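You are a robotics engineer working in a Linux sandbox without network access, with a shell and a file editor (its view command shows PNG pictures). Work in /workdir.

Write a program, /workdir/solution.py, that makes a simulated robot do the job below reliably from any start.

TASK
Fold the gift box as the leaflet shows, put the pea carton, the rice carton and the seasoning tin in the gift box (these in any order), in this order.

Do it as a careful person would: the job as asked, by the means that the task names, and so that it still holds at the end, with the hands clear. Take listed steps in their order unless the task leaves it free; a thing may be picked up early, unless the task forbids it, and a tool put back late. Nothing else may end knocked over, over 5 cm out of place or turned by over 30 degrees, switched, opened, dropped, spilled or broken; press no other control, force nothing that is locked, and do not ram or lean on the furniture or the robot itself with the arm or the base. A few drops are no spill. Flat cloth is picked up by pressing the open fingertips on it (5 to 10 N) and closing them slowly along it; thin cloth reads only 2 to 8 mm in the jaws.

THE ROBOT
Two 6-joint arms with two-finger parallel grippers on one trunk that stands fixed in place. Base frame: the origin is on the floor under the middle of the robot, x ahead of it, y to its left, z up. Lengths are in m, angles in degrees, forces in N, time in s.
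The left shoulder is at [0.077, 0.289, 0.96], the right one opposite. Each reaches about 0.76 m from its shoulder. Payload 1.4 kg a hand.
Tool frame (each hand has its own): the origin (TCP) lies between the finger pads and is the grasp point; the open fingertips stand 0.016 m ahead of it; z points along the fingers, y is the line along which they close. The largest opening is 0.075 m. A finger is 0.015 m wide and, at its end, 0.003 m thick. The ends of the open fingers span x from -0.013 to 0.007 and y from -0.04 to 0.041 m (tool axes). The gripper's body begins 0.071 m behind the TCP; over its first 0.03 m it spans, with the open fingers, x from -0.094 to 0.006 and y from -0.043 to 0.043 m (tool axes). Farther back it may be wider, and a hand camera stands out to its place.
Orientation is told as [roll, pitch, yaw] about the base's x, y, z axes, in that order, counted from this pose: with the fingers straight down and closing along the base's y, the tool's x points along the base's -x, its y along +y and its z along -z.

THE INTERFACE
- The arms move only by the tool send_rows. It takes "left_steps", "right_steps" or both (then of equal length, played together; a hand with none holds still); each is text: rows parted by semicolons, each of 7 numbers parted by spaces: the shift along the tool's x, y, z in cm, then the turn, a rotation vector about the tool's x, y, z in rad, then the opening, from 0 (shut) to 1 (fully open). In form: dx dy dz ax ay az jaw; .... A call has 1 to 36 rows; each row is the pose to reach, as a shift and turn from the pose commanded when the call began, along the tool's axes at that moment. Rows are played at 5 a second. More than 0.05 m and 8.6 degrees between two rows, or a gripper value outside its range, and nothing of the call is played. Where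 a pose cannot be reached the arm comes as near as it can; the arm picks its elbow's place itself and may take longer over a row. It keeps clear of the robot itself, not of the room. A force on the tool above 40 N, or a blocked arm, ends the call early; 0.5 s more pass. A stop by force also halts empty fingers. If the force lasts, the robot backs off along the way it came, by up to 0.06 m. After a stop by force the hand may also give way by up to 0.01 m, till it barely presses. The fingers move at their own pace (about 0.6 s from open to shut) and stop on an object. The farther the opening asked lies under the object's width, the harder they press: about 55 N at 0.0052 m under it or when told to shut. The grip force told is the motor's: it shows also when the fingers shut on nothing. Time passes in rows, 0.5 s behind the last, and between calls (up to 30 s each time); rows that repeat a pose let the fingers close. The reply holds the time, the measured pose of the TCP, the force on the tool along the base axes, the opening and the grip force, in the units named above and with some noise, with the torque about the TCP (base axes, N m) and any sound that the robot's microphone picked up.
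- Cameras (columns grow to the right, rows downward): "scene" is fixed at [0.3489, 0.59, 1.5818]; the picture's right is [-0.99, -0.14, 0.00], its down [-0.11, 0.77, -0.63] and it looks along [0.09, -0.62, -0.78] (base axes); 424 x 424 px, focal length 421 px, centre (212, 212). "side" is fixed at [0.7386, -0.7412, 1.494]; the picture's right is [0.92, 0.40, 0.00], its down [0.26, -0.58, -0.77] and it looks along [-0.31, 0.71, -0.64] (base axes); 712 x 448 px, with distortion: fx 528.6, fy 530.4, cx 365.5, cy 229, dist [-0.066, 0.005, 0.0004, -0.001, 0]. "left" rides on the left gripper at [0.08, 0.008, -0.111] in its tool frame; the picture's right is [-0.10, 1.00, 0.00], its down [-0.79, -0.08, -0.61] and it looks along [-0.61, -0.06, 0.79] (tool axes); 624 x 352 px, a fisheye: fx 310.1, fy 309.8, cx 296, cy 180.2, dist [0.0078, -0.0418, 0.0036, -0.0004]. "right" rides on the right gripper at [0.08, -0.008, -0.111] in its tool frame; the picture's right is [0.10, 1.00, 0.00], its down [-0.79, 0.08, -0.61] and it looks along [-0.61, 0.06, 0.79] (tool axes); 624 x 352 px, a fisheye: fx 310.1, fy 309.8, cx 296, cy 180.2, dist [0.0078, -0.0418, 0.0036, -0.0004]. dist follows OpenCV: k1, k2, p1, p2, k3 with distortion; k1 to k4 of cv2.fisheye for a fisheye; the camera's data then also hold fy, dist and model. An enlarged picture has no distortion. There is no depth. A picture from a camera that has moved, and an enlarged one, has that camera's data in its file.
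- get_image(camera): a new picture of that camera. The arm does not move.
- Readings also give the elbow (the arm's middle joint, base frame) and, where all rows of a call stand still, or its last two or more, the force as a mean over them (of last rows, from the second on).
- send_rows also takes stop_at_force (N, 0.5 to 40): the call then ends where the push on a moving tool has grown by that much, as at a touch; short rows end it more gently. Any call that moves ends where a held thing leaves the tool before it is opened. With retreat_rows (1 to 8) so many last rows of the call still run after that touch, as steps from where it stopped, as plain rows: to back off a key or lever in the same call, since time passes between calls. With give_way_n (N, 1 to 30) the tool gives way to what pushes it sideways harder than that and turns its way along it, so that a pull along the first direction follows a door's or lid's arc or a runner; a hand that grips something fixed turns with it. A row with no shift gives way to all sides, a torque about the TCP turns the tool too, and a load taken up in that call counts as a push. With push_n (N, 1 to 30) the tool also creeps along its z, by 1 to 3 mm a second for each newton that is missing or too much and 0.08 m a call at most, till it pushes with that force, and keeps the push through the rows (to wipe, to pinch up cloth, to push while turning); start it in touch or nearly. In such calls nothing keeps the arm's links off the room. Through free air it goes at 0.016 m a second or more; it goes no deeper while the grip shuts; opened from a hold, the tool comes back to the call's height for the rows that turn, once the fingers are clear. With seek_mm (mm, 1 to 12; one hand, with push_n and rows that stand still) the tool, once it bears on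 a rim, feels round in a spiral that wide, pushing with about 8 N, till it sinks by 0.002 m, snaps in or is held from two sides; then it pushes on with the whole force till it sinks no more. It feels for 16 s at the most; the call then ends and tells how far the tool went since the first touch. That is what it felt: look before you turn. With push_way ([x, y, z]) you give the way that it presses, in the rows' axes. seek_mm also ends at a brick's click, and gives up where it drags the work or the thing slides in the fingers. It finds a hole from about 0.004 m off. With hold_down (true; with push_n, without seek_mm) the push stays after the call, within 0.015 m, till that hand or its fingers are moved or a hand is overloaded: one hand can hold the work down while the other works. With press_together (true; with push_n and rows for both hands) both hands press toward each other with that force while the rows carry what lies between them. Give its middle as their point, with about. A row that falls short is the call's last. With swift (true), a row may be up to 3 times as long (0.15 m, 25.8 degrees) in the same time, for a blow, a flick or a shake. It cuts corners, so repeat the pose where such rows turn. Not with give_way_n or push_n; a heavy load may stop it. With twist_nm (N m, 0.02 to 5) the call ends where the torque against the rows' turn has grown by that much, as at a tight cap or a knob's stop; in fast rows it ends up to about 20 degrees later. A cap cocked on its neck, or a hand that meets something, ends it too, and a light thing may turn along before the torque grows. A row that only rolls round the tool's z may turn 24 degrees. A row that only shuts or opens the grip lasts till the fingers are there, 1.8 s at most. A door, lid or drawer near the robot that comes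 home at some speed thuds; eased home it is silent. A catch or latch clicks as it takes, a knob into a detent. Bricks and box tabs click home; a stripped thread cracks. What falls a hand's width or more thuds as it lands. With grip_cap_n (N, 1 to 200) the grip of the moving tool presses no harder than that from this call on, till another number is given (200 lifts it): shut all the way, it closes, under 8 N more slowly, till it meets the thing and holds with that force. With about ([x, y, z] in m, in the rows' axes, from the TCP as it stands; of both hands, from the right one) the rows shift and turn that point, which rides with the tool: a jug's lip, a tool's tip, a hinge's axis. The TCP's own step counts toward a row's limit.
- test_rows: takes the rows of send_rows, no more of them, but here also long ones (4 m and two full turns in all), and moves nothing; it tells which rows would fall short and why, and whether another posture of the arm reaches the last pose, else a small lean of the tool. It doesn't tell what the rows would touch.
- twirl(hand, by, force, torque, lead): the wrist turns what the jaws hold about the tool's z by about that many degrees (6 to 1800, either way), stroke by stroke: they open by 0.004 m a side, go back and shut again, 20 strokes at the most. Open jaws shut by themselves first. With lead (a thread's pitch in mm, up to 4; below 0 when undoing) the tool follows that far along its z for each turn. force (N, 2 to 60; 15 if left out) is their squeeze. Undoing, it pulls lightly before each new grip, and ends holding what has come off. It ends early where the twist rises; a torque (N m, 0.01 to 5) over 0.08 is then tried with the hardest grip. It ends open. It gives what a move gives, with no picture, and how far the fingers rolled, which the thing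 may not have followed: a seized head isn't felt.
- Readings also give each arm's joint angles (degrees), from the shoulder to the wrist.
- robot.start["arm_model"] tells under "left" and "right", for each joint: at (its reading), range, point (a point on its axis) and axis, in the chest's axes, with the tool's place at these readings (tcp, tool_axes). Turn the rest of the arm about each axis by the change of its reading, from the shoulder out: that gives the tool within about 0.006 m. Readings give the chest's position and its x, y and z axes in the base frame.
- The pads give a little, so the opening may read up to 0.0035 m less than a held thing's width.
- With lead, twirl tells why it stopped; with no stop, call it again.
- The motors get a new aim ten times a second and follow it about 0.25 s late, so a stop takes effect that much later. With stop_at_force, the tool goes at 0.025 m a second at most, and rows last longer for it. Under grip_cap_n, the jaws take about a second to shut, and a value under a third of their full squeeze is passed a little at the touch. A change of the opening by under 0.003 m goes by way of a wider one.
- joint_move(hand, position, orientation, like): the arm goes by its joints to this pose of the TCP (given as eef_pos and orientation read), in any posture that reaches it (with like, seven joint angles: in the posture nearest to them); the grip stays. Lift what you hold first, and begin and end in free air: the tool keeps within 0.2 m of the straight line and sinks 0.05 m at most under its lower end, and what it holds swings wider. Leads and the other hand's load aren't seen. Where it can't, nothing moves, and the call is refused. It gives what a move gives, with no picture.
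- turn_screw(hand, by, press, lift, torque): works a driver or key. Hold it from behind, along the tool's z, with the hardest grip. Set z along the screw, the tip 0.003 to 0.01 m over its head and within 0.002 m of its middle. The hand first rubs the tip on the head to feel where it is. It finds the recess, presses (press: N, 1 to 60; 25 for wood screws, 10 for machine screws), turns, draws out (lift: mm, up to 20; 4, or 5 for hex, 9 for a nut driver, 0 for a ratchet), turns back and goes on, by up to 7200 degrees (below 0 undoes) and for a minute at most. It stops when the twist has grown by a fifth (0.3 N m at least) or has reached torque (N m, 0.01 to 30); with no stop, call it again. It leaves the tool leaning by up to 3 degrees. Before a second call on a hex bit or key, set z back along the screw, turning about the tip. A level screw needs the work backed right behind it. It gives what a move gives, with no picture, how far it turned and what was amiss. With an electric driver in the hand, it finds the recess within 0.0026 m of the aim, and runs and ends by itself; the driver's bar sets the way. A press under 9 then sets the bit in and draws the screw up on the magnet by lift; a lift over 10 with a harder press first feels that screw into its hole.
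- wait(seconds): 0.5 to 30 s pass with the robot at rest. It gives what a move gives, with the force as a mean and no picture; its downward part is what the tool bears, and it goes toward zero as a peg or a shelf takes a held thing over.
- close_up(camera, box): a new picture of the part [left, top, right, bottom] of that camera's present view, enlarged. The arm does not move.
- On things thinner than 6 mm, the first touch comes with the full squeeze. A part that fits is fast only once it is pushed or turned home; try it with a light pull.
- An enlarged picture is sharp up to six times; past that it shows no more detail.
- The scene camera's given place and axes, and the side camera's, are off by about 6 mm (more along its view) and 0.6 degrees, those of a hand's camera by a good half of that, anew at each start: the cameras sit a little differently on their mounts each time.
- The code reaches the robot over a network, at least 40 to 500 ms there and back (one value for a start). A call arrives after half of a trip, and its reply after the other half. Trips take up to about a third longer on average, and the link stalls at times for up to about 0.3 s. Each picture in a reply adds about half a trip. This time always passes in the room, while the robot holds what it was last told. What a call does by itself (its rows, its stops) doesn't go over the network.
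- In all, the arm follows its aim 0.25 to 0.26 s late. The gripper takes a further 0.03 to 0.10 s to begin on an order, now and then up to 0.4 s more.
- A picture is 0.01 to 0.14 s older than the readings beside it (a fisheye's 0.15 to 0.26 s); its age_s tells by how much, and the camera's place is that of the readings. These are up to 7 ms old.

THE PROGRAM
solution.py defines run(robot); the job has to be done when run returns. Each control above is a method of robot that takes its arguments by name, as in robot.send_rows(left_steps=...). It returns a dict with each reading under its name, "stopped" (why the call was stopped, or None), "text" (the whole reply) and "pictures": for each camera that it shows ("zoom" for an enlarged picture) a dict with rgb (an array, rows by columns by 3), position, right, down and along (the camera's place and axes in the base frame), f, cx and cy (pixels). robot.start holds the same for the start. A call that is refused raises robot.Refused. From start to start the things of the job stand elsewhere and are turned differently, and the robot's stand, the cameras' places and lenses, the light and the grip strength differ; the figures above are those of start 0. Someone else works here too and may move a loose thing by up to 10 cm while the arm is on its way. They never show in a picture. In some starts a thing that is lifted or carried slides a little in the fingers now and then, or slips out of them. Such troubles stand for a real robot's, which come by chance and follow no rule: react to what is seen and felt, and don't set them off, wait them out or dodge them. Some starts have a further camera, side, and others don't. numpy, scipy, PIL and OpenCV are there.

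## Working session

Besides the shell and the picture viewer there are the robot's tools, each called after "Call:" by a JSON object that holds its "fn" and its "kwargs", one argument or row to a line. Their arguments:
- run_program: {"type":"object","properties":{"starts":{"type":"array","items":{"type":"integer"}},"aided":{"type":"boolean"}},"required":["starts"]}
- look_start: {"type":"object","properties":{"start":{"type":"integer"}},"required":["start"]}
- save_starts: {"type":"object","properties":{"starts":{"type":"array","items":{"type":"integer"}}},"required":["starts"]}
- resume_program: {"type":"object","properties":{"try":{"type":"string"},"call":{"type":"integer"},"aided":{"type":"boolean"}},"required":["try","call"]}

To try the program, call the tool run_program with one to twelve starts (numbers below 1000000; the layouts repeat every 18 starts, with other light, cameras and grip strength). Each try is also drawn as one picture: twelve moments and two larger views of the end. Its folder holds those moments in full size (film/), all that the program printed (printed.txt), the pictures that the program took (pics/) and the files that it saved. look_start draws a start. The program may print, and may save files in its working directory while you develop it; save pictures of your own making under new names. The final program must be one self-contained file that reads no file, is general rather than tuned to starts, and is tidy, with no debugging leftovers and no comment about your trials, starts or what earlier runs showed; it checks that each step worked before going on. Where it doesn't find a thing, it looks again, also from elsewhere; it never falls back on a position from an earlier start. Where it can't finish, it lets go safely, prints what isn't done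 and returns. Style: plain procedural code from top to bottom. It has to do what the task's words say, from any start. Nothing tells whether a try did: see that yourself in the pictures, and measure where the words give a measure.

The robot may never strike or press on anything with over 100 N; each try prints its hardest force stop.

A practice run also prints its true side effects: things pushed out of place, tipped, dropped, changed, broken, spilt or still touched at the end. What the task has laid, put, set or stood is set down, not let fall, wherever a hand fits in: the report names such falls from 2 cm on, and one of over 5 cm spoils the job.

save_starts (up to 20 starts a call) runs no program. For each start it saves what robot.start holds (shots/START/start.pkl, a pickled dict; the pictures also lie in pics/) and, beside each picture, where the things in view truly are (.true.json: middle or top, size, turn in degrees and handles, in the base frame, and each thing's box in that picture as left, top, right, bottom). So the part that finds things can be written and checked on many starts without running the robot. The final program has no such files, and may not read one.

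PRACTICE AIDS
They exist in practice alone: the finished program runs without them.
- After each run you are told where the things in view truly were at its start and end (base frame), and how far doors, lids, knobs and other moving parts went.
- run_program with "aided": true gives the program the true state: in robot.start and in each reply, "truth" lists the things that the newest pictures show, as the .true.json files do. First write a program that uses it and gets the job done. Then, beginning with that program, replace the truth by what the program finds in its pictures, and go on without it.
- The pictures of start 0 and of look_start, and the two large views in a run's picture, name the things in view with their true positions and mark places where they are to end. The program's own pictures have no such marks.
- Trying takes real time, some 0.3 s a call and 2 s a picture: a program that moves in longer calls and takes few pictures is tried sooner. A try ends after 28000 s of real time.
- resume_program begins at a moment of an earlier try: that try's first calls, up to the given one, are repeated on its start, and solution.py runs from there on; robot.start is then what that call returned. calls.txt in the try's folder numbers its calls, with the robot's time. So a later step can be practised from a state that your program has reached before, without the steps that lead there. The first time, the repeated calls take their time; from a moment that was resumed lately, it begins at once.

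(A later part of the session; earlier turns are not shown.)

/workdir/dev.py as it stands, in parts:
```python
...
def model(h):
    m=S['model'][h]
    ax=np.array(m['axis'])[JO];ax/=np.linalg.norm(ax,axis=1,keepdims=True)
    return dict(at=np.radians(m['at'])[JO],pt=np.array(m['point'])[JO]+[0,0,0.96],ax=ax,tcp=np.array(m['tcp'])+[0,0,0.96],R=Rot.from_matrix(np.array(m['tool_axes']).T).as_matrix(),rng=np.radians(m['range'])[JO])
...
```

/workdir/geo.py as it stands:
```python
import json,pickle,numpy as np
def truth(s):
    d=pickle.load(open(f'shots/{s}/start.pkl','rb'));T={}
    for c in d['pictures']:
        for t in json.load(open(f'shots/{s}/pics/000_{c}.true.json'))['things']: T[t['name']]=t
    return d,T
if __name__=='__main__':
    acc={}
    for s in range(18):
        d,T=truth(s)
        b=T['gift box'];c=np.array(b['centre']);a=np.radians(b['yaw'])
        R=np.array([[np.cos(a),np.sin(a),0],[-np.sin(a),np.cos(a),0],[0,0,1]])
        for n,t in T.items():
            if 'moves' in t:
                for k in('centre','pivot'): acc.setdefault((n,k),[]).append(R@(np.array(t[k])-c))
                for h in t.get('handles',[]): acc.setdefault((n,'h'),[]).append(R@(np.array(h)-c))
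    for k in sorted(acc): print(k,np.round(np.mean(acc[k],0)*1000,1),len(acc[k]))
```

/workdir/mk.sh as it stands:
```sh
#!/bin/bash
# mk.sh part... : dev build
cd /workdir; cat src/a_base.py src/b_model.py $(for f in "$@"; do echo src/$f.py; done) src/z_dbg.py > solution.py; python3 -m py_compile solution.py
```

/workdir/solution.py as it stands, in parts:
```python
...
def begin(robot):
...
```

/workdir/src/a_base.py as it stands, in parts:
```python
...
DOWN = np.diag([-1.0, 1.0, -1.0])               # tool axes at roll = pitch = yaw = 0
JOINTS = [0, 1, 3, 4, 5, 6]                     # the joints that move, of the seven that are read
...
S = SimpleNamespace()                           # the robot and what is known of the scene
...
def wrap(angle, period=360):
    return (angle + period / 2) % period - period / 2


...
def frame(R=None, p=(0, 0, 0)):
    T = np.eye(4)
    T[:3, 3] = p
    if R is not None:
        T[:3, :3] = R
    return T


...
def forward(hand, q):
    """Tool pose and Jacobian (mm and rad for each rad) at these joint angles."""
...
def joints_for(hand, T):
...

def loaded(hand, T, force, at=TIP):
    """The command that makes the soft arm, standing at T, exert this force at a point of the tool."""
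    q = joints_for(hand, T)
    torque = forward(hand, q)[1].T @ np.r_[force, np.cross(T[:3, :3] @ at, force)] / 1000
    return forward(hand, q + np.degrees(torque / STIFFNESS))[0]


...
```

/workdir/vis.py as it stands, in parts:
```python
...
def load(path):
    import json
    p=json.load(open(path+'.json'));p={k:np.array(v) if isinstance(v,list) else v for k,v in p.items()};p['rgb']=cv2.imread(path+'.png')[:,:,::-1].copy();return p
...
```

```bash
cd /workdir && cat src/b_model.py && cat src/z_dbg.py && cat src/x1.py
```

```text
# ---------------------------------------------------------------- the box and how it looks

HALF_WIDTH, HALF_LENGTH, WALL, CARD = 69, 113, 53, 3
EAR_HINGE = 110
SIDES = (1, -1)
CREASES = ([(kind, s) for kind in ('wall', 'end', 'top', 'inner') for s in SIDES]
           + [('ear', s, e) for s in SIDES for e in SIDES])


def rectangle(x0, x1, y0, y1):
    return [(x0, y0), (x1, y0), (x1, y1), (x0, y1)]


def panels(angles):
    """The frame (in the box frame) and the outline of every panel at these crease angles."""
    floor = shift(z=CARD / 2)
    parts = [(floor, rectangle(-HALF_WIDTH, HALF_WIDTH, -HALF_LENGTH, HALF_LENGTH))]
    for s in SIDES:
        wall = floor @ np.diag([s, 1, 1, 1]) @ shift(HALF_WIDTH) @ turn('y', -angles['wall', s])
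        parts.append((wall, rectangle(0, WALL, -EAR_HINGE, EAR_HINGE)))
        for e in SIDES:
            ear = wall @ np.diag([1, e, 1, 1]) @ shift(y=EAR_HINGE) @ turn('x', angles['ear', s, e])
            parts.append((ear, [(4.5, 0), (51.6, 0), (49.6, 37), (37, 64), (5, 64)]))
        end = floor @ np.diag([1, s, 1, 1]) @ shift(y=HALF_LENGTH) @ turn('x', angles['end', s])
        top = end @ shift(y=WALL) @ turn('x', angles['top', s])
        inner = top @ shift(y=7) @ turn('x', angles['inner', s])
        parts += [(end, rectangle(-HALF_WIDTH, HALF_WIDTH, 0, WALL)), (top, rectangle(-66, 66, 0, 7)),
                  (inner, [(-66, 0), (66, 0), (64, 51), (-64, 51)])]
    return [(T, np.array(outline, float)) for T, outline in parts]


def pixels(picture, points):
    """Where points, given in the camera's frame, show in its picture."""
    x, y, z = np.moveaxis(points, -1, 0)
    if picture.get('model') == 'fisheye':
        radius = np.hypot(x, y) + 1e-9
        theta = np.arctan2(radius, z)
        bent = theta * np.polyval([*picture['dist'][::-1], 1], theta ** 2)
        u, v = np.where(theta < 1.3, bent, 9) / radius * [x, y]
    else:
        u, v = [x, y] / np.maximum(z, 1e-3)
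        if 'dist' in picture:
            k1, k2, p1, p2, k3 = picture['dist']
            r2 = np.minimum(u * u + v * v, 3)
            gain = np.polyval([k3, k2, k1, 1], r2)
            u, v = (u * gain + 2 * p1 * u * v + p2 * (r2 + 2 * u * u),
                    v * gain + 2 * p2 * u * v + p1 * (r2 + 2 * v * v))
    return np.stack([picture['cx'] + picture['f'] * u, picture['cy'] + picture.get('fy', picture['f']) * v], -1) - 0.5


def colours(picture, uv):
    """Smoothed colours at pixel positions (a grid of them); nan outside the picture."""
    uv = np.clip(uv, -9, 9999).astype(np.float32)
    return cv2.remap(picture['smooth'], uv[..., 0], uv[..., 1], cv2.INTER_LINEAR, borderValue=(np.nan,) * 3)


def redness(rgb):
    """About 1 on the card and 0 or less on wood and on grey, in any light."""
    return np.log(rgb[..., 0] * rgb[..., 2] / rgb[..., 1] ** 2)


def prepare(picture, offset=np.zeros(3)):
    R = rotmat(rotvec(np.array([picture['right'], picture['down'], picture['along']]).T))
    smooth = cv2.GaussianBlur(picture['rgb'].astype(np.float32), (0, 0), 0.7) + 4
    red = smooth[redness(smooth) > 0.6]
    return dict(picture, pose=frame(R, 1000 * vec(*picture['position'])) @ shift(*offset), smooth=smooth,
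                card=np.median(red, 0) if len(red) > 200 else vec(160, 60, 60))


def photograph(camera):
    reply = S.robot.get_image(camera=camera)
    dbg_reply(reply)
    return prepare(reply['pictures'][camera], S.mount.get(camera, np.zeros(3)))


def find_fingertip(picture, uv, side):
    """The pixel of the dark fingertip that is expected near uv; None without a light background."""
    u, v = np.round(uv).astype(int)
    patch = cv2.resize(picture['smooth'][v - 18:v + 44, u - 30:u + 31, 0], None, fx=4, fy=4,
                       interpolation=cv2.INTER_CUBIC)
    row, column = 4 * 54, 4 * (30 + 10 * side)
    dark = np.median(patch[row - 8:row + 8, column - 8:column + 8])
    light = np.median(patch[:40, 60:180])
    labels = cv2.connectedComponents((patch < (dark + light) / 2).astype(np.uint8))[1]
    rows, columns = np.nonzero(labels == labels[row, column])
    if light < 1.4 * dark or rows.min() < 4:
        return None
    return vec(u - 30, v - 18) + (vec(columns[rows < rows.min() + 12].mean(), rows.min()) + 0.5) / 4 - 0.5


def calibrate_mount(hand):
    """Find how the hand's camera sits from where it sees its own open fingertips."""
    S.mount[hand] = np.zeros(3)
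    picture = photograph(hand)
    tips = apply(inv(picture['pose']) @ measured(hand), [(6.2, 39.4 * side, 16) for side in SIDES])
    seen = [find_fingertip(picture, uv, side) for uv, side in zip(pixels(picture, tips), SIDES)]
    if any(uv is None for uv in seen):
        return False
    J = np.array([(pixels(picture, tips - e) - pixels(picture, tips)).ravel() for e in np.eye(3)]).T
    error = (np.array(seen) - pixels(picture, tips)).ravel()
    offset = np.linalg.solve(J.T @ J + np.eye(3) / 30, J.T @ error)
    dbg('mount %s %s %s' % (hand, offset.round(1), (J @ offset - error).round(1)))
    if np.abs(J @ offset - error).max() > 2 or np.linalg.norm(offset) > 14:
        return False
    S.mount[hand] = offset
    return True


def on_panels(parts, index, local):
    T = np.array([part[0] for part in parts])[index]
    return np.einsum('nij,nj->ni', T[:, :3, :3], local) + T[:, :3, 3]


def hits_card(parts, eye, points):
    """Whether the rays from the eye through these points meet any panel."""
    hit = np.zeros(len(points), bool)
    for T, outline in parts:
        start = apply(inv(T), eye)
        ray = apply(inv(T), points) - start
        edge = np.roll(outline, -1, 0) - outline
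        for z in (-CARD / 2, 0, CARD / 2):
            reach = (z - start[2]) / np.where(abs(ray[:, 2]) < 1e-9, 1e-9, ray[:, 2])
            spot = (start[:2] + reach[:, None] * ray[:, :2])[:, None] - outline
            hit |= (reach > 0) & (edge[:, 0] * spot[..., 1] >= edge[:, 1] * spot[..., 0]).all(1)
    return hit


def silhouette(picture, box, parts):
    """Points of the box's outline in a picture: panel, place on it, pixel, outward normal, weight."""
    view = inv(picture['pose']) @ box
    eye = inv(view)[:3, 3]
    rows = []
    for i, (T, outline) in enumerate(parts):
        own = apply(inv(T), eye)
        for p, q in zip(outline, np.roll(outline, -1, 0)):
            count = max(1, int(np.linalg.norm(q - p) / 5))
            along = (q - p) / np.linalg.norm(q - p)
            out = vec(along[1], -along[0])
            face = -np.sign(own[2] * (out @ (own[:2] - p)))
            rows += [(i, *(p + (k + 0.5) / count * (q - p)), face * CARD / 2, *along, 0, *out, face)
                     for k in range(count)]
    rows = np.array(rows)
    index, local = rows[:, 0].astype(int), rows[:, 1:4]
    points = on_panels(parts, index, local)
    along, out = (on_panels(parts, index, local + rows[:, k:k + 3]) - points for k in (4, 7))
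    across = np.cross(along, points - eye)
    across *= (np.sign((across * out).sum(1)) / (np.linalg.norm(across, axis=1) + 1e-9))[:, None]
    pixel = np.linalg.norm(points - eye, axis=1, keepdims=True) / picture['f']
    uv = pixels(picture, apply(view, points))
    tangent = pixels(picture, apply(view, points + along)) - uv
    length = np.linalg.norm(tangent, axis=1) + 1e-9
    normal = tangent[:, ::-1] * [1, -1] / length[:, None]
    normal *= np.sign(((pixels(picture, apply(view, points + across)) - uv) * normal).sum(1))[:, None]
    keep = (uv > 3).all(1) & (uv < vec(*picture['rgb'].shape[1::-1]) - 4).all(1)
    for distance in (1, 4):
        keep &= ~hits_card(parts, eye, points + across * pixel * distance)
    return index[keep], local[keep], uv[keep], normal[keep], np.minimum(1, 1.25 * length[keep])


def find_edges(picture, uv, normal, reach):
    """How far along each normal the card's red ends on something lighter; nan where it does not."""
    steps = np.arange(-reach - 4, reach + 4.1)
    rgb = colours(picture, uv[:, None] + steps[None, :, None] * normal[:, None])
    k = np.arange(3, len(steps) - 4)
    inside, outside = (rgb[:, k - 2] + rgb[:, k - 1]) / 2, (rgb[:, k + 2] + rgb[:, k + 3]) / 2
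    before, after = ((rgb[:, k + d] - (inside + outside) / 2) @ [1, -2, 1] for d in (0, 1))
    edge = ((redness(inside) > 0.4) & (redness(inside) - redness(outside) > 0.45) & (redness(outside) < 0.3)
            & (outside[..., 1] > 1.15 * inside[..., 1]) & (before >= 0) & (after < 0))
    at = np.where(edge, steps[k] + before / np.where(edge, before - after, 1), np.inf)
    nearest = at[np.arange(len(uv)), np.abs(at).argmin(1)]
    return np.where(np.isfinite(nearest), nearest, np.nan)


def fit_box(picture, box, angles, doubt, loose, pivot):
    """Fit the box's pose (doubt: x, y, z, roll, pitch, yaw) and its loose creases to a picture."""
    view = inv(picture['pose'])
    sigma = np.r_[doubt, list(loose.values())]
    x = np.zeros(len(sigma))

    def state(x):
        T = shift(*x[:3]) @ about(rotmat(np.r_[x[3:5], 0]), pivot) @ box @ turn('z', x[5])
        return T, {**angles, **{name: angles[name] + change for name, change in zip(loose, x[6:])}}

    for reach in (36, 30, 24, 18, 12, 8, 5, 3, 3):
        T, now = state(x)
        index, local, uv, normal, weight = silhouette(picture, T, panels(now))
        error = find_edges(picture, uv, normal, reach) if len(uv) else np.zeros(0)
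        seen = ~np.isnan(error)
        if seen.sum() < 10:
            return None
        index, local, uv, normal, weight, error = (v[seen] for v in (index, local, uv, normal, weight, error))
        J = []
        for nudge in 0.01 * np.eye(len(x)):
            T, now = state(x + nudge)
            moved = pixels(picture, apply(view @ T, on_panels(panels(now), index, local)))
            J.append(((moved - uv) * normal).sum(1) / 0.01)
        J, change, scale = np.transpose(J), np.zeros(len(x)), max(0.5, reach / 6)
        for width in scale * vec(3, 3, 1, 1, 1, 1):
            w = weight / (1 + ((error - J @ change) / width) ** 2) / (3 * scale) ** 2
            H = J.T @ (J * w[:, None]) + np.diag(sigma ** -2.0)
            change = np.linalg.solve(H, J.T @ (w * error) - x / sigma ** 2)
        x += change
    T, now = state(x)
    _, _, uv, normal, _ = silhouette(picture, T, panels(now))
    if len(uv) < 10:
        return None
    matched = np.abs(find_edges(picture, uv, normal, 3)) < 2
    inside, outside = card_evidence(picture, uv + normal * vec(-3, 4)[:, None, None])
    return SimpleNamespace(box=T, angles=now, change=x, doubt=np.sqrt(np.diag(inv(H))), matched=matched.sum(),
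                           clashes=(~matched & ((inside < 0) | (outside > 0))).sum())


def card_evidence(picture, uv):
    """1 where pixels show the card, -1 where they show bare wood, else 0 (it may be hidden there)."""
    rgb = colours(picture, uv)
    wood = (redness(rgb) < 0.2) & (rgb[..., 0] > 0.6 * picture['card'][0]) & (rgb[..., 1] > 1.2 * picture['card'][1])
    return (redness(rgb) > 0.55) * 1.0 - wood


def search_box(pictures):
    """The level pose in which the box, folded as it now is, best covers the red in these pictures."""
    cell, margin = 6, 45
    x, y = np.meshgrid(np.arange(-150, 950, cell), np.arange(-450, 900, cell), indexing='ij')
    points = np.vstack([apply(T, np.c_[0.7 * outline + 0.3 * outline.mean(0), np.zeros(len(outline))])
                        for T, outline in panels(S.angles)]
                       + [[(u, v, CARD) for u in (-60, 0, 60) for v in (-100, -50, 0, 50, 100)]]
                       + [on_panels(panels(S.angles), [i] * 5, np.c_[[46] * 5, np.linspace(-80, 80, 5), [0] * 5])
                          for i in (1, 7)])
    layer = np.round(points[:, 2] / 12).astype(int)
    maps = {k: sum(card_evidence(p, pixels(p, apply(inv(p['pose']), np.dstack([x, y, 0 * x + S.table + 12 * k]))))
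                   for p in pictures) for k in set(layer)}
    maps = {k: cv2.GaussianBlur(m, (0, 0), 1.2) for k, m in maps.items()}
    best = (-np.inf, None)
    for direction in range(0, 360, 4):
        steps = np.round(points @ spin('z', direction - 90).T / cell).astype(int)[:, :2] + margin
        score = sum(maps[k][i:i + len(x) - 2 * margin, j:j + x.shape[1] - 2 * margin] for k, (i, j) in zip(layer, steps))
        i, j = np.add(np.unravel_index(score.argmax(), score.shape), margin)
        if score.max() > best[0]:
            best = (score.max(), level_frame(x[i, j], y[i, j], direction))
    return best[1] if best[0] > 0.3 * len(points) else None


def look(hand, loose={}, doubt=12, picture=None):
    """Measure the box, and with it the hand's own tilt and height error. None if it is not as thought."""
    picture = picture or photograph(hand)
    tip = apply(measured(hand), TIP)
    start = about(S.tilt[hand].T, tip) @ shift(z=S.height_error[hand]) @ S.box
    fit = fit_box(picture, start, S.angles, [doubt, doubt, 5, 2, 2, doubt / 3], loose, tip)
    dbg_fit(picture, fit, loose)
    if fit is None or fit.matched < 30 or fit.clashes > 0.2 * fit.matched:
        return None
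    S.tilt[hand] = rotmat(np.degrees(np.cross(fit.box[:3, 2], UP)))
    box = about(S.tilt[hand], tip) @ fit.box
    S.height_error[hand] = box[2, 3] - S.table
    S.box, S.angles = level_frame(*box[:2, 3], heading(box)), fit.angles
    return fit


def find_box(hand, loose={}):
    """Look for the box afresh, with the fixed cameras too."""
    picture = photograph(hand)
    box = search_box([picture] + [photograph(camera) for camera in S.fixed_cameras])
    if box is None:
        return None
    if all(abs(S.angles[kind, 1] - S.angles[kind, -1]) < 15 for kind in ('wall', 'end', 'inner')):
        box = level_frame(*box[:2, 3], heading(S.box) + wrap(heading(box) - heading(S.box), 180))
    S.box = box
    return look(hand, loose, 20, picture)


def begin(robot):
    S.robot, S.reply = robot, robot.start
    if 'left_eef_pos' not in S.reply: wait(0.5)  # dbg
    S.model = robot.start['arm_model']
    S.chest = 1000 * vec(*S.reply['chest position'])
    S.aim = {hand: measured(hand) for hand in HANDS}
    S.jaw = dict.fromkeys(HANDS, OPEN)
    S.tilt = dict.fromkeys(HANDS, np.eye(3))
    S.height_error = dict.fromkeys(HANDS, 0.0)
    S.mount = {}
    S.angles = dict.fromkeys(CREASES, 0.0)
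    S.table = 740.0
    S.box = level_frame(400, 200, 90)
    S.fixed_cameras = [name for name in ('scene', 'side') if name in robot.start['pictures']]
    S.fixed_cameras = ['scene']  # dbg
    dbg_reply(robot.start)


import re, pickle
np.set_printoptions(precision=1, suppress=True, linewidth=200)
LOG = open('log.txt', 'w'); TR = {}; SEEN = set(); CNT = [0]
def dbg_reply(r):
    if r.get('truth'):
        SEEN.clear()
        for t in r['truth']: TR[t['name']] = t; SEEN.add(t['name'])
    if 'left_eef_pos' in r and r is not S.robot.start:
        CNT[0] += 1
        ex = [l[:130] for l in r['text'].split('\n') if not re.match(r'(left|right|chest|time|stops)[_ ]', l) and 'as much as was asked' not in l and l.strip()]
        if ex: print('   !!', ex, file=LOG, flush=True)
def true_angles():
    if 'gift box' not in TR or not hasattr(S, 'box'): return {}
    b = TR['gift box']; flip = 1 if abs(wrap(b['yaw'] - heading(S.box))) < 90 else -1
    out = {}
    for n, t in TR.items():
        if 'now' not in t or not n.startswith('gift box '): continue
        w = n.split()[2:]; e = flip * (1 if 'right' in w else -1); s = flip * (1 if 'front' in w else -1)
        k = ('ear', s, e) if 'ear' in w else ('end', e) if 'outer' in w else ('top', e) if 'top' in w else ('inner', e) if 'inner' in w else ('wall', s)
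        out[k] = (t['now'], n in SEEN)
    return out
def nm(k): return k[0][0].replace('e', 'E' if k[0] == 'end' else 'e') + ''.join('+' if v > 0 else '-' for v in k[1:])
def dbg(tag, *hands):
    s = '%4.0f %s' % (S.reply['time_s'], tag)
    for h in hands:
        T = in_box(h); y = T[:3, 1]
        s += ' | %s tip %s lean %.1f F %s o%.1f g%.0f' % (h[0], apply(T, TIP), np.degrees(np.arcsin(y[2])), (S.box[:3, :3].T @ S.reply[h + '_contact_force']).round(), opening(h), S.reply[h + '_finger_force'])
    if hands and 'gift box' in TR:
        b = TR['gift box']; s += ' | box %s h%.0f t%s ' % ([round(v * 1000) for v in b['centre']], wrap(b['yaw'] - heading(S.box), 180) + heading(S.box), b['tilt'])
        s += ' '.join('%s%s%.0f' % (nm(k), '=' if seen else '?', v) for k, (v, seen) in sorted(true_angles().items()) if abs(v) > 1.5)
    print(s, file=LOG, flush=True)
NF = [0]
def dbg_fit(pic, fit, loose):
    NF[0] += 1; t = true_angles()
    pickle.dump(dict(pic={k: v for k, v in pic.items() if k != 'smooth'}, S={k: v for k, v in vars(S).items() if k != 'robot' and k != 'reply'}, reply={k: v for k, v in S.reply.items() if k != 'pictures'}, loose=loose, truth=t, fit=fit), open('fit%03d.pkl' % NF[0], 'wb'))
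    if fit is None: return dbg('fit%d none' % NF[0])
    dbg('fit%d %d/%d d%s sd%s ' % (NF[0], fit.matched, fit.clashes, fit.change[:6], fit.doubt[:3]) + ' '.join('%s %.0f~%.0f(%s)' % (nm(k), fit.angles[k], d, '%.0f' % t[k][0] if k in t else '') for k, d in zip(loose, fit.doubt[6:])))
def dbg_snap(name, cam, P=None, r=200):
    if P is None: p = S.robot.get_image(camera=cam); dbg_reply(p); p = p['pictures'][cam]
    else:
        if cam not in S.__dict__.setdefault('dbgcam', {}): S.dbgcam[cam] = {k: v for k, v in prepare(S.robot.get_image(camera=cam)['pictures'][cam]).items() if k != 'smooth'}
        pic = S.dbgcam[cam]; Q = apply(inv(pic['pose']), P); uv = pixels(pic, Q); w = pic['f'] * r / Q[2]; H, W = pic['rgb'].shape[:2]
        p = S.robot.close_up(camera=cam, box=[int(max(0, uv[0] - w)), int(max(0, uv[1] - w)), int(min(W, uv[0] + w)), int(min(H, uv[1] + w))]); dbg_reply(p); p = p['pictures']['zoom']
    NF[0] += 1; cv2.imwrite('s%03d_%s.png' % (NF[0], name), p['rgb'][:, :, ::-1])
def dbg_true_box(want):
    b = TR['gift box']; S.box = level_frame(b['centre'][0] * 1000, b['centre'][1] * 1000, wrap(b['yaw'] - want, 180) + want)


def drag(hand, point, closing, goals, load=12):
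    """Press both fingertips on the flat card at a point and slide the box through these poses."""
    R = axes(closing)
    travel(hand, pose(hand, (*point, 90), R))
    look(hand)
    arrive(hand, pose(hand, (*point, 15), R), jaw=OPEN)
    spot = touch(hand, TIP, CARD)
    press(hand, spot, R, TIP, load)
    for goal in goals:
        start = S.box
        way, twist = goal[:2, 3] - start[:2, 3], wrap(heading(goal) - heading(start))
        count = int(max(np.linalg.norm(way) / 10, abs(twist) / 4)) + 1
        for first in range(0, count, 8):
            S.height_error[hand] += apply(in_box(hand), TIP)[2] - CARD
            path = []
            for k in range(first + 1, min(first + 8, count) + 1):
                before = apply(S.box, spot)
                S.box = level_frame(*(start[:2, 3] + way * k / count), heading(start) + twist * k / count)
                ahead = spot - apply(inv(S.box), before)
                path.append(pose(hand, spot, R, TIP, load * (0.25 * ahead / np.linalg.norm(ahead) - UP)))
            move(hand, *path)
            dbg('drag', hand)
    relax(hand)
    rise(hand, 90)


def trial(hand, s, gap=5, share=0.25, pitch=0, cap=7, load=22, yaw=0):
    R = lambda lean: axes(180 + yaw, -s * lean, pitch)
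    O = finger(-s, OPEN)
    E = lambda: vec(s * (122 + gap), 0, 0)
    travel(hand, pose(hand, E() + UP * 60, R(-2.3), O))
    look(hand, {('wall', s): 3})
    arrive(hand, pose(hand, E() + UP * 10, R(-2.3), O), jaw=OPEN)
    touch(hand, O, 0)
    at = finger(s, OPEN * (1 - 2 * share))
    press(hand, apply(in_box(hand), at), R(-2.3), at, load)
    o = grip(hand, cap)
    I = finger(s, o); P = apply(in_box(hand), I); best = 0; out = []
    dbg('s%d gap %d share %.2f pitch %d yaw %d cap %d' % (s, gap, share, pitch, yaw, cap), hand)
    for lean in np.arange(0, 12, 1.5):
        move(hand, pose(hand, P, R(lean), I, -UP * load))
        out.append('%.0f(%.0f)' % (true_angles()['wall', s][0], S.reply[hand + '_finger_force']))
        if opening(hand) < o - 5 or true_angles()['wall', s][0] > 12: break
    dbg('    ' + ' '.join(out))
    spread(hand); relax(hand); rise(hand, 50)


def run(robot):
    begin(robot); dbg_true_box(90)
    travel('right', frame(DOWN, (250, -350, 980)))
    h = 'left'
    travel(h, pose(h, (0, 0, 150), axes(90))); calibrate_mount(h); look(h)
    for k in range(3):
        drag(h, (0, 140), 180, [level_frame(300, 300, heading(S.box)), level_frame(300, 300, 0)])
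        travel(h, frame(DOWN, (280, 300, 950))); find_box(h); dbg('turned %s %.0f' % (S.box[:2, 3], heading(S.box)), h)
        if abs(heading(S.box)) < 15: break
    else: return
    for s, kw in ((1, {}), (-1, {}), (1, dict(gap=16)), (-1, dict(gap=16)), (1, dict(share=0.5)), (1, dict(pitch=8)), (1, dict(pitch=-8)), (1, dict(yaw=15)), (1, dict(yaw=-15))):
        trial(h, s, **kw)
    dbg_snap('end', 'side')
```

```bash
cd /workdir && cat e2.py | head -150
```

```text
def pinch(h,E,n,sg,tilt,N=22,cap=12,rate=7):
    RR=lambda a: LR(n,sg,a);E=V(*E,0)+V(*n,0)*5;a0=-2.3;o=75
    jm(h,*tippose(E[0],E[1],75,RR(a0),FT(sg,o)));go(h,(*tippose(E[0],E[1],14,RR(a0),FT(sg,o)),1),step=0.015)
    settle(h,*tippose(E[0],E[1],14,RR(a0),FT(sg,o)))
    down(h);P=tip(h);l=[lean(h,n,sg)]
    go(h,*[(*L(h,*P,RR(a0),(0,0,-f)),1) for f in(2,5,8,11,14,17,20,23,26,28,28,28)]);a0=lean(h,n,sg);l.append(a0)
    P=tip(h,FT(-sg,38));go(h,*[(*L(h,*P,RR(a0),(0,0,-28),FT(-sg,38)),1)]*2);l.append(lean(h,n,sg))
    go(h,(None,None,0),(None,None,0),(None,None,0),grip_cap_n=cap);l.append(lean(h,n,sg))
    o=opening(h);P=tip(h,FT(-sg,o));log('pinch',o,P.round(1),np.round(l,1),S['r'][h+'_contact_force'],angs())
    A=np.linspace(a0,tilt,int(np.ceil((tilt-a0)/rate))+1)[1:]
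    if o>60:
        go(h,*[(*L(h,*P,RR(a),(0,0,-N),FT(-sg,o)),0) for a in A],turn=25,step=0.1,swift=True);o=opening(h)
        log('  tilted',o,tip(h,FT(-sg,o)).round(),round(lean(h,n,sg)),S['r'][h+'_contact_force'],angs())
    else: tilt=a0
    P=tip(h);go(h,(None,None,1),grip_cap_n=200)
    p,R=meas(h);go(h,(p,R,1),step=0.01,turn=3);go(h,(p+Z*0.04-R[:,2]*0.03,R,1));log('  rest',angs())
def gripfold(h,X,Y,n,sg,th,to,b=45,w=24):
    RR=lambda a: LR(n,sg,a);n3=V(*n,0);H=V(X,Y,1.5);t=np.radians(th)
    b=min(b,90-th)
    d=np.clip((53*np.sin(t)-4)/np.sin(np.radians(90-b))-3,0,35)
    E=H+53*(n3*np.cos(t)+Z*np.sin(t));ax=n3*np.sin(np.radians(b))+Z*np.cos(np.radians(b))
    up=-n3*np.cos(np.radians(b))+Z*np.sin(np.radians(b))
    if th<40:
        P=E+n3*10;P[2]=18
        jm(h,*tippose(*(P+Z*50),RR(-b),FT(sg,w)));go(h,(*tippose(*P,RR(-b),FT(sg,w)),w/75),step=0.015);settle(h,*tippose(*P,RR(-b),FT(sg,w)))
        down(h);z=tip(h,FT(sg,w))[2];log('  table',z)
        P=E-ax*d-up*2;P[2]=z+2
        go(h,(*tippose(*(E+n3*10)[:2],z+2,RR(-b),FT(sg,w)),None),(*tippose(*P,RR(-b),FT(sg,w)),None),(None,None,None),step=0.005);st('under',h)
    else:
        d=35
        jm(h,*tippose(*(E+ax*30),RR(-b)));go(h,(None,None,0.6),(*tippose(*(E-ax*d),RR(-b)),0.6),step=0.012)
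    off=(0,0,0.016+(53-d)/1000)
    go(h,(*tippose(*H,RR(-b),off),0),(None,None,0),(None,None,0),(None,None,0),step=0.004);st('grip',h)
    go(h,*[(*L(h,*H,RR(a),(0,0,-3),off),0) for a in np.linspace(-b,to-90,int((to-90+b)/6)+2)[1:]],(None,None,0));st('over%d'%to,h);jst('',h)
    go(h,*[(*L(h,*H,RR(a),(0,0,-1),off),0) for a in np.linspace(to-90,max(to-125,-40),6)[1:]]);st('back',h)
    go(h,(None,None,0.7));p,R=meas(h);go(h,(p-R[:,2]*0.07,R,None));log('  rest',angs())
def run(robot):
    init(robot);S['cams']=robot.start['pictures'];h='left'
    jm('right',V(0.25,-0.35,0.98),R0)
    drag(h,(0,0),(0.33,0.30),45,90,0)
    drag(h,(0,0),(0.33,0.30),0,45,0)
    for X in(-69,69):
        n=(np.sign(X),0);sg=-np.sign(X)
        c,B=frame(0);P=c+B@V(X,0,0)/1000
        w=min('BF',key=lambda k:np.linalg.norm(S['T']['gift box '+{'B':'back','F':'front'}[k]+' wall']['centre']-P))
        for k in range(4):
            frame(0);th=np.radians(ang(w))
            if ang(w)>18:break
            pinch(h,(n[0]*(69+53*np.cos(th)+1.5*np.sin(th)),0),n,sg,45)
        snap('p%d'%X,'left')
        if ang(w)<10: continue
        for to in(90,110,125,135):
            frame(0);gripfold(h,X,0,n,sg,ang(w),to)
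            if ang(w)>88:break
    jm(h,*tippose(0,0,150,LR((1,0),-1,0)));snap('a','left');snap('b','scene',c,0.25);st('end')
```

Call:
{"fn": "run_program", "kwargs": {
  "starts": [14],
  "aided": true
}}

```text
start 14: the program ran to its end; ended at 65 s after 49 calls; force stops 0; side effects: none; picture: runs/023_start14/film.png
truly, at the start (base frame, m): gift box middle [0.41, 0.142, 0.741], turned -94.0 degrees; pea carton middle [0.53, -0.313, 0.772], turned -153.0 degrees; gift box inside top [0.414, 0.142, 0.743], turned -94.0 degrees; rice carton middle [0.492, -0.238, 0.772], turned -153.0 degrees; seasoning tin middle [0.615, -0.223, 0.772], turned 117.0 degrees; gift box front wall middle [0.314, 0.149, 0.741], turned to 0.0 degrees (shut 90.0, open 0.0); gift box right front ear middle [0.306, 0.008, 0.741], turned to 0.0 degrees (shut 90.0, open 0.0); gift box right outer wall middle [0.401, 0.003, 0.741], turned to 0.0 degrees (shut 90.0, open 0.0); gift box right wall top middle [0.399, -0.027, 0.741], turned to 0.0 degrees (shut 90.0, open 0.0); gift box right inner wall middle [0.397, -0.056, 0.741], turned to 0.0 degrees (shut 90.0, open 0.0); gift box back wall middle [0.505, 0.136, 0.741], turned to 0.0 degrees (shut 90.0, open 0.0); gift box right back ear middle [0.495, -0.004, 0.741], turned to 0.0 degrees (shut 90.0, open 0.0); gift box left front ear middle [0.325, 0.289, 0.741], turned to 0.0 degrees (shut 90.0, open 0.0); gift box left outer wall middle [0.419, 0.282, 0.741], turned to 0.0 degrees (shut 90.0, open 0.0); gift box left wall top middle [0.421, 0.312, 0.741], turned to 0.0 degrees (shut 90.0, open 0.0); gift box left back ear middle [0.513, 0.277, 0.741], turned to 0.0 degrees (shut 90.0, open 0.0)
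truly, at the end (base frame, m): gift box middle [0.301, 0.268, 0.742], turned -163.0 degrees; pea carton middle [0.53, -0.313, 0.772], turned -153.0 degrees; gift box inside top [0.302, 0.264, 0.743], turned -163.0 degrees; rice carton middle [0.492, -0.238, 0.772], turned -153.0 degrees; seasoning tin middle [0.615, -0.223, 0.772], turned 117.0 degrees; gift box front wall middle [0.272, 0.359, 0.742], turned to 0.2 degrees (shut 90.0, open 0.0); gift box back wall middle [0.329, 0.176, 0.742], turned to 0.1 degrees (shut 90.0, open 0.0); gift box right outer wall middle [0.167, 0.227, 0.742], turned to -0.0 degrees (shut 90.0, open 0.0); gift box right front ear middle [0.138, 0.316, 0.742], turned to -0.0 degrees (shut 90.0, open 0.0); gift box left outer wall middle [0.434, 0.309, 0.741], turned to -0.0 degrees (shut 90.0, open 0.0); gift box left front ear middle [0.407, 0.399, 0.742], turned to 0.2 degrees (shut 90.0, open 0.0); gift box right wall top middle [0.138, 0.218, 0.741], turned to 0.0 degrees (shut 90.0, open 0.0); gift box left wall top middle [0.463, 0.318, 0.742], turned to 0.4 degrees (shut 90.0, open 0.0); gift box right back ear middle [0.194, 0.136, 0.742], turned to 0.0 degrees (shut 90.0, open 0.0); gift box right inner wall middle [0.11, 0.209, 0.742], turned to 0.0 degrees (shut 90.0, open 0.0); gift box left back ear middle [0.463, 0.219, 0.742], turned to 0.1 degrees (shut 90.0, open 0.0)
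truly, parts that move: gift box front wall turns from 90 (shut) to 0 (open) degrees: 0 at the start, 0 to 0.2 on the way, 0.2 at the end; gift box right front ear turns from 90 (shut) to 0 (open) degrees: 0 at the start, 0 to 0 on the way, -0 at the end; gift box right outer wall turns from 90 (shut) to 0 (open) degrees: 0 at the start, 0 to 0 on the way, -0 at the end; gift box right wall top turns from 90 (shut) to 0 (open) degrees: 0 at the start, 0 to 0 on the way, 0 at the end; gift box right inner wall turns from 90 (shut) to 0 (open) degrees: 0 at the start, 0 to 0 on the way, 0 at the end; gift box back wall turns from 90 (shut) to 0 (open) degrees: 0 at the start, 0 to 0.1 on the way, 0.1 at the end; gift box right back ear turns from 90 (shut) to 0 (open) degrees: 0 at the start, 0 to 0 on the way, 0 at the end; gift box left front ear turns from 90 (shut) to 0 (open) degrees: 0 at the start, 0 to 0.2 on the way, 0.2 at the end
```

```bash
cd /workdir && cat runs/023_start14/log.txt; ls runs/023_start14
```

```text
   2 mount left [-2.2 -4.   4.7] [-0.1  0.6  0.1 -0.7]
   2 fit1 159/0 d[-2.6 -7.   0.7 -2.8 -0.8  1. ] sd[1.4 2.  0.4] 
   4 fit2 99/19 d[ 7.7  8.7  1.1  0.2 -1.6  0.1] sd[2.6 1.3 0.5] 
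   8 touch 1.5
  13 drag | l tip [  4.6 136.4   3.3] lean -0.3 F [ 6. -3. 12.] o74.8 g0 | box [378, 192, 742] h89 t0 
  15 drag | l tip [  5.6 135.5   3.2] lean -0.6 F [ 5. -3. 14.] o74.8 g0 | box [341, 246, 742] h90 t0 
  17 drag | l tip [  4.3 136.    3.2] lean -0.4 F [ 3. -3.  8.] o74.8 g0 | box [322, 274, 741] h91 t0 
  19 drag | l tip [ -5.2 142.1   1.7] lean 0.7 F [-4. -1. 12.] o74.5 g0 | box [350, 255, 742] h80 t0 
  22 drag | l tip [ -6.  140.9   1.7] lean 0.8 F [-3.  0.  9.] o74.8 g0 | box [340, 221, 741] h60 t0 
  23 drag | l tip [ -3.9 138.2   2. ] lean 0.4 F [-4. -1. 12.] o75.1 g0 | box [316, 202, 742] h45 t0 
  28 fit3 179/0 d[-11.5   6.7   0.8   0.5   0.6  -2.7] sd[1.4 2.4 1.7] 
  28 turned [318.5 198.7] 45 | l tip [-98.   45.3 193. ] lean 1.8 F [1. 2. 0.] o75.1 g0 | box [316, 202, 742] h45 t0 
  29 fit4 96/4 d[ 1.8  2.3  0.7 -0.1 -0.6  0.4] sd[2.1 2.6 0.5] 
  34 touch 0.6
  38 drag | l tip [  0.4 133.9   2.6] lean 0.4 F [ 3. -4. 11.] o74.5 g0 | box [307, 255, 742] h49 t0 
  39 drag | l tip [  0.9 131.6   3.2] lean 0.4 F [ 4. -2. 11.] o74.5 g0 | box [303, 276, 742] h50 t0 
  42 drag | l tip [ -5.1 137.7   1.8] lean 0.4 F [-4. -2.  9.] o74.5 g0 | box [309, 259, 742] h36 t0 
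  43 drag | l tip [ -4.7 140.5   2.4] lean 0.2 F [-4.  0. 10.] o74.5 g0 | box [304, 248, 742] h27 t0 
  47 fit5 154/0 d[-6.8  4.3  1.2  0.5  0.5 -0.3] sd[2.6 2.4 1.5] 
  47 turned [305.3 244.3] 28 | l tip [-60.3   3.9 193.9] lean 1.2 F [-1.  0.  0.] o75.1 g0 | box [304, 248, 742] h27 t0 
  49 fit6 97/8 d[ 2.2  2.1  0.  -0.3 -0.2  0.4] sd[1.5 2.8 0.5] 
  54 touch 1.5
  58 drag | l tip [  1.5 135.9   2.8] lean 0.4 F [ 4. -1. 10.] o74.5 g0 | box [301, 284, 742] h31 t0 
  60 drag | l tip [ -2.6 138.9   2.4] lean -0.1 F [-4.  1. 10.] o74.8 g0 | box [301, 268, 742] h17 t0 
  64 fit7 148/0 d[ 2.7  1.2  1.1 -0.2  0.   1.7] sd[2.9 2.6 1.2] 
  64 turned [302.8 265.2] 18 | l tip [-39.2 -11.5 194. ] lean 1.7 F [0. 1. 0.] o75.1 g0 | box [301, 268, 742] h17 t0 
calls.txt
film
film.png
fit001.pkl
fit002.pkl
fit003.pkl
fit004.pkl
fit005.pkl
fit006.pkl
fit007.pkl
log.txt
pics
printed.txt
solution.py
```

View /workdir/runs/023_start14/film.png

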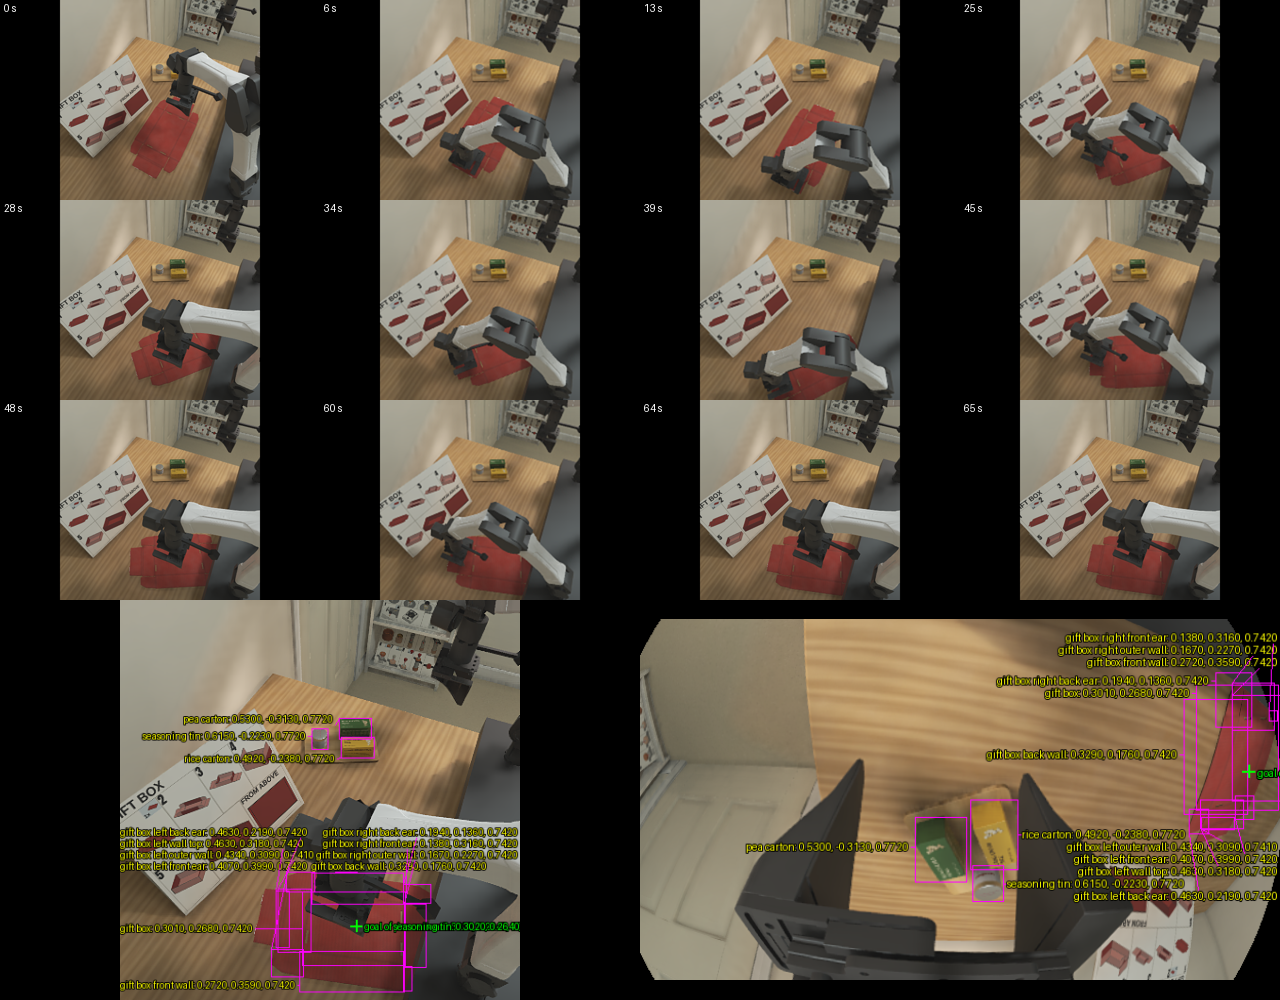

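```bash
cd /workdir && python3 - <<'E'
import pickle
s=pickle.load(open('shots/0/start.pkl','rb'))
m=s['arm_model']['left']
for k in m: print(k,m[k])
print(s.keys())
E
cat t6.py; cat runs/023_start14/calls.txt | head -60
```

```text
at [32.87, 18.82, 0.0, 88.59, 72.55, 89.77, 32.64]
range [[-148.0, 173.0], [-88.0, 118.0], [0.0, 0.0], [2.0, 175.0], [-88.0, 88.0], [2.0, 178.0], [-118.0, 118.0]]
point [[0.06, 0.3, -0.0409], [0.0768, 0.2891, 0.0], [0.0768, 0.2891, 0.0], [0.1483, 0.2429, 0.2499], [0.3598, 0.1063, 0.2338], [0.393, 0.0848, 0.1599], [0.3598, 0.1062, 0.1245]]
axis [[0.0, 0.0, -1.0], [0.5427, 0.8399, 0.0], [0.0, 0.0, 0.0], [0.5427, 0.8399, 0.0], [0.5427, 0.8399, 0.0], [0.8399, -0.5427, 0.0007], [0.0016, 0.0037, 1.0]]
slides [False, False, False, False, False, False, False]
tcp [0.3156, 0.1058, -0.0064]
tool_axes [[-1.0, 0.004, 0.0016], [0.004, 1.0, -0.0037], [-0.0016, -0.0037, -1.0]]
dict_keys(['stopped', 'text', 'time_s', 'left_eef_pos', 'left_orientation', 'left_contact_force', 'left_wrist_torque', 'left_opening', 'left_finger_force', 'left_joint angles', 'left_elbow', 'right_eef_pos', 'right_orientation', 'right_contact_force', 'right_wrist_torque', 'right_opening', 'right_finger_force', 'right_joint angles', 'right_elbow', 'chest position', 'chest axes', 'pictures', 'arm_model'])
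import sys,os,time;sys.path.insert(0,'/workdir')
from geo import truth
import warnings;warnings.simplefilter('ignore')
import solution as m,pickle,numpy as np
for s in range(18):
    d,T=truth(s)
    class R: start=d
    m.begin(R);b=T['gift box'];row=[];t=time.time()
    for cams in(['scene'],['side'],['left'],['scene','left']):
        B=m.search_box([m.prepare(d['pictures'][c]) for c in cams])
        row.append(None if B is None else np.r_[B[:2,3]-1000*np.array(b['centre'][:2]),m.wrap(m.heading(B)-b['yaw'],180)].round().astype(int).tolist())
    print(s,row,round(time.time()-t,1))
1 1.2 s joint_move
2 2.2 s joint_move
3 2.3 s get_image
4 2.6 s get_image
5 4.1 s joint_move
6 4.2 s get_image
7 5.7 s send_rows
8 6.6 s send_rows
9 8.5 s send_rows
10 10.4 s send_rows
11 12.9 s send_rows
12 15.3 s send_rows
13 16.7 s send_rows
14 19.2 s send_rows
15 21.5 s send_rows
16 23.3 s send_rows
17 24.8 s send_rows
18 26.2 s send_rows
19 27.5 s joint_move
20 27.7 s get_image
21 27.9 s get_image
22 29.4 s joint_move
23 29.5 s get_image
24 31.0 s send_rows
25 31.9 s send_rows
26 33.8 s send_rows
27 35.7 s send_rows
28 38.0 s send_rows
29 39.2 s send_rows
30 41.7 s send_rows
31 43.2 s send_rows
32 44.6 s send_rows
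33 46.1 s send_rows
34 47.4 s joint_move
35 47.5 s get_image
36 47.7 s get_image
37 49.3 s joint_move
38 49.4 s get_image
39 51.1 s send_rows
40 52.0 s send_rows
41 53.8 s send_rows
42 55.7 s send_rows
43 57.6 s send_rows
44 59.8 s send_rows
45 61.3 s send_rows
46 62.7 s send_rows
47 64.0 s joint_move
48 64.2 s get_image
49 64.4 s get_image
```

```bash
cd /workdir && python3 - <<'E'
p='src/a_base.py';s=open(p).read()
s=s.replace('''def loaded(hand''','''def room(hand, *poses):
    """The least distance of a joint from its limits in these poses; below 0 if out of reach."""
    limits, least = np.array(S.model[hand]['range'])[JOINTS], 99
    for T in poses:
        q = joints_for(hand, T)
        miss = np.abs(forward(hand, q)[0] - T).max()
        q = wrap(q)
        least = min(least, np.min([q - limits[:, 0], limits[:, 1] - q]), 165 - q[2], 99 if miss < 0.05 else -50)
    return least


def loaded(hand''')
open(p,'w').write(s)
E
./mk.sh x1; python3 - <<'E'
import sys;sys.path.insert(0,'/workdir')
import solution as m,pickle,numpy as np
from solution import *
d=pickle.load(open('shots/0/start.pkl','rb'))
class R: start=d
begin(R)
np.set_printoptions(precision=0,suppress=True,linewidth=200)
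for r in (150,200,250,300,350,400,450,480,500):
    T=frame(DOWN,(60+r,300,756)); print(r,joints_for('left',T),room('left',T))
E
```

```text
150 [ -0.  12. 154.  15.  90.  -0.] 11.464526121513131
200 [ -0.  20. 142.  19.  90.  -0.] 23.358801366988473
250 [ -0.  27. 129.  24.  90.  -0.] 35.96207727805677
300 [ -0.  34. 115.  30.  90.  -0.] 49.55865978378017
350 [ -0.  42. 100.  37.  90.  -0.] 50.75565673472133
400 [-0. 52. 83. 46. 90. -0.] 42.25553258827088
450 [-0. 63. 60. 57. 90. -0.] 30.888757495764082
480 [-0. 74. 37. 68. 90. -0.] 19.731345473730926
500 [-0. 94. -3. 89. 90. -0.] -50
```

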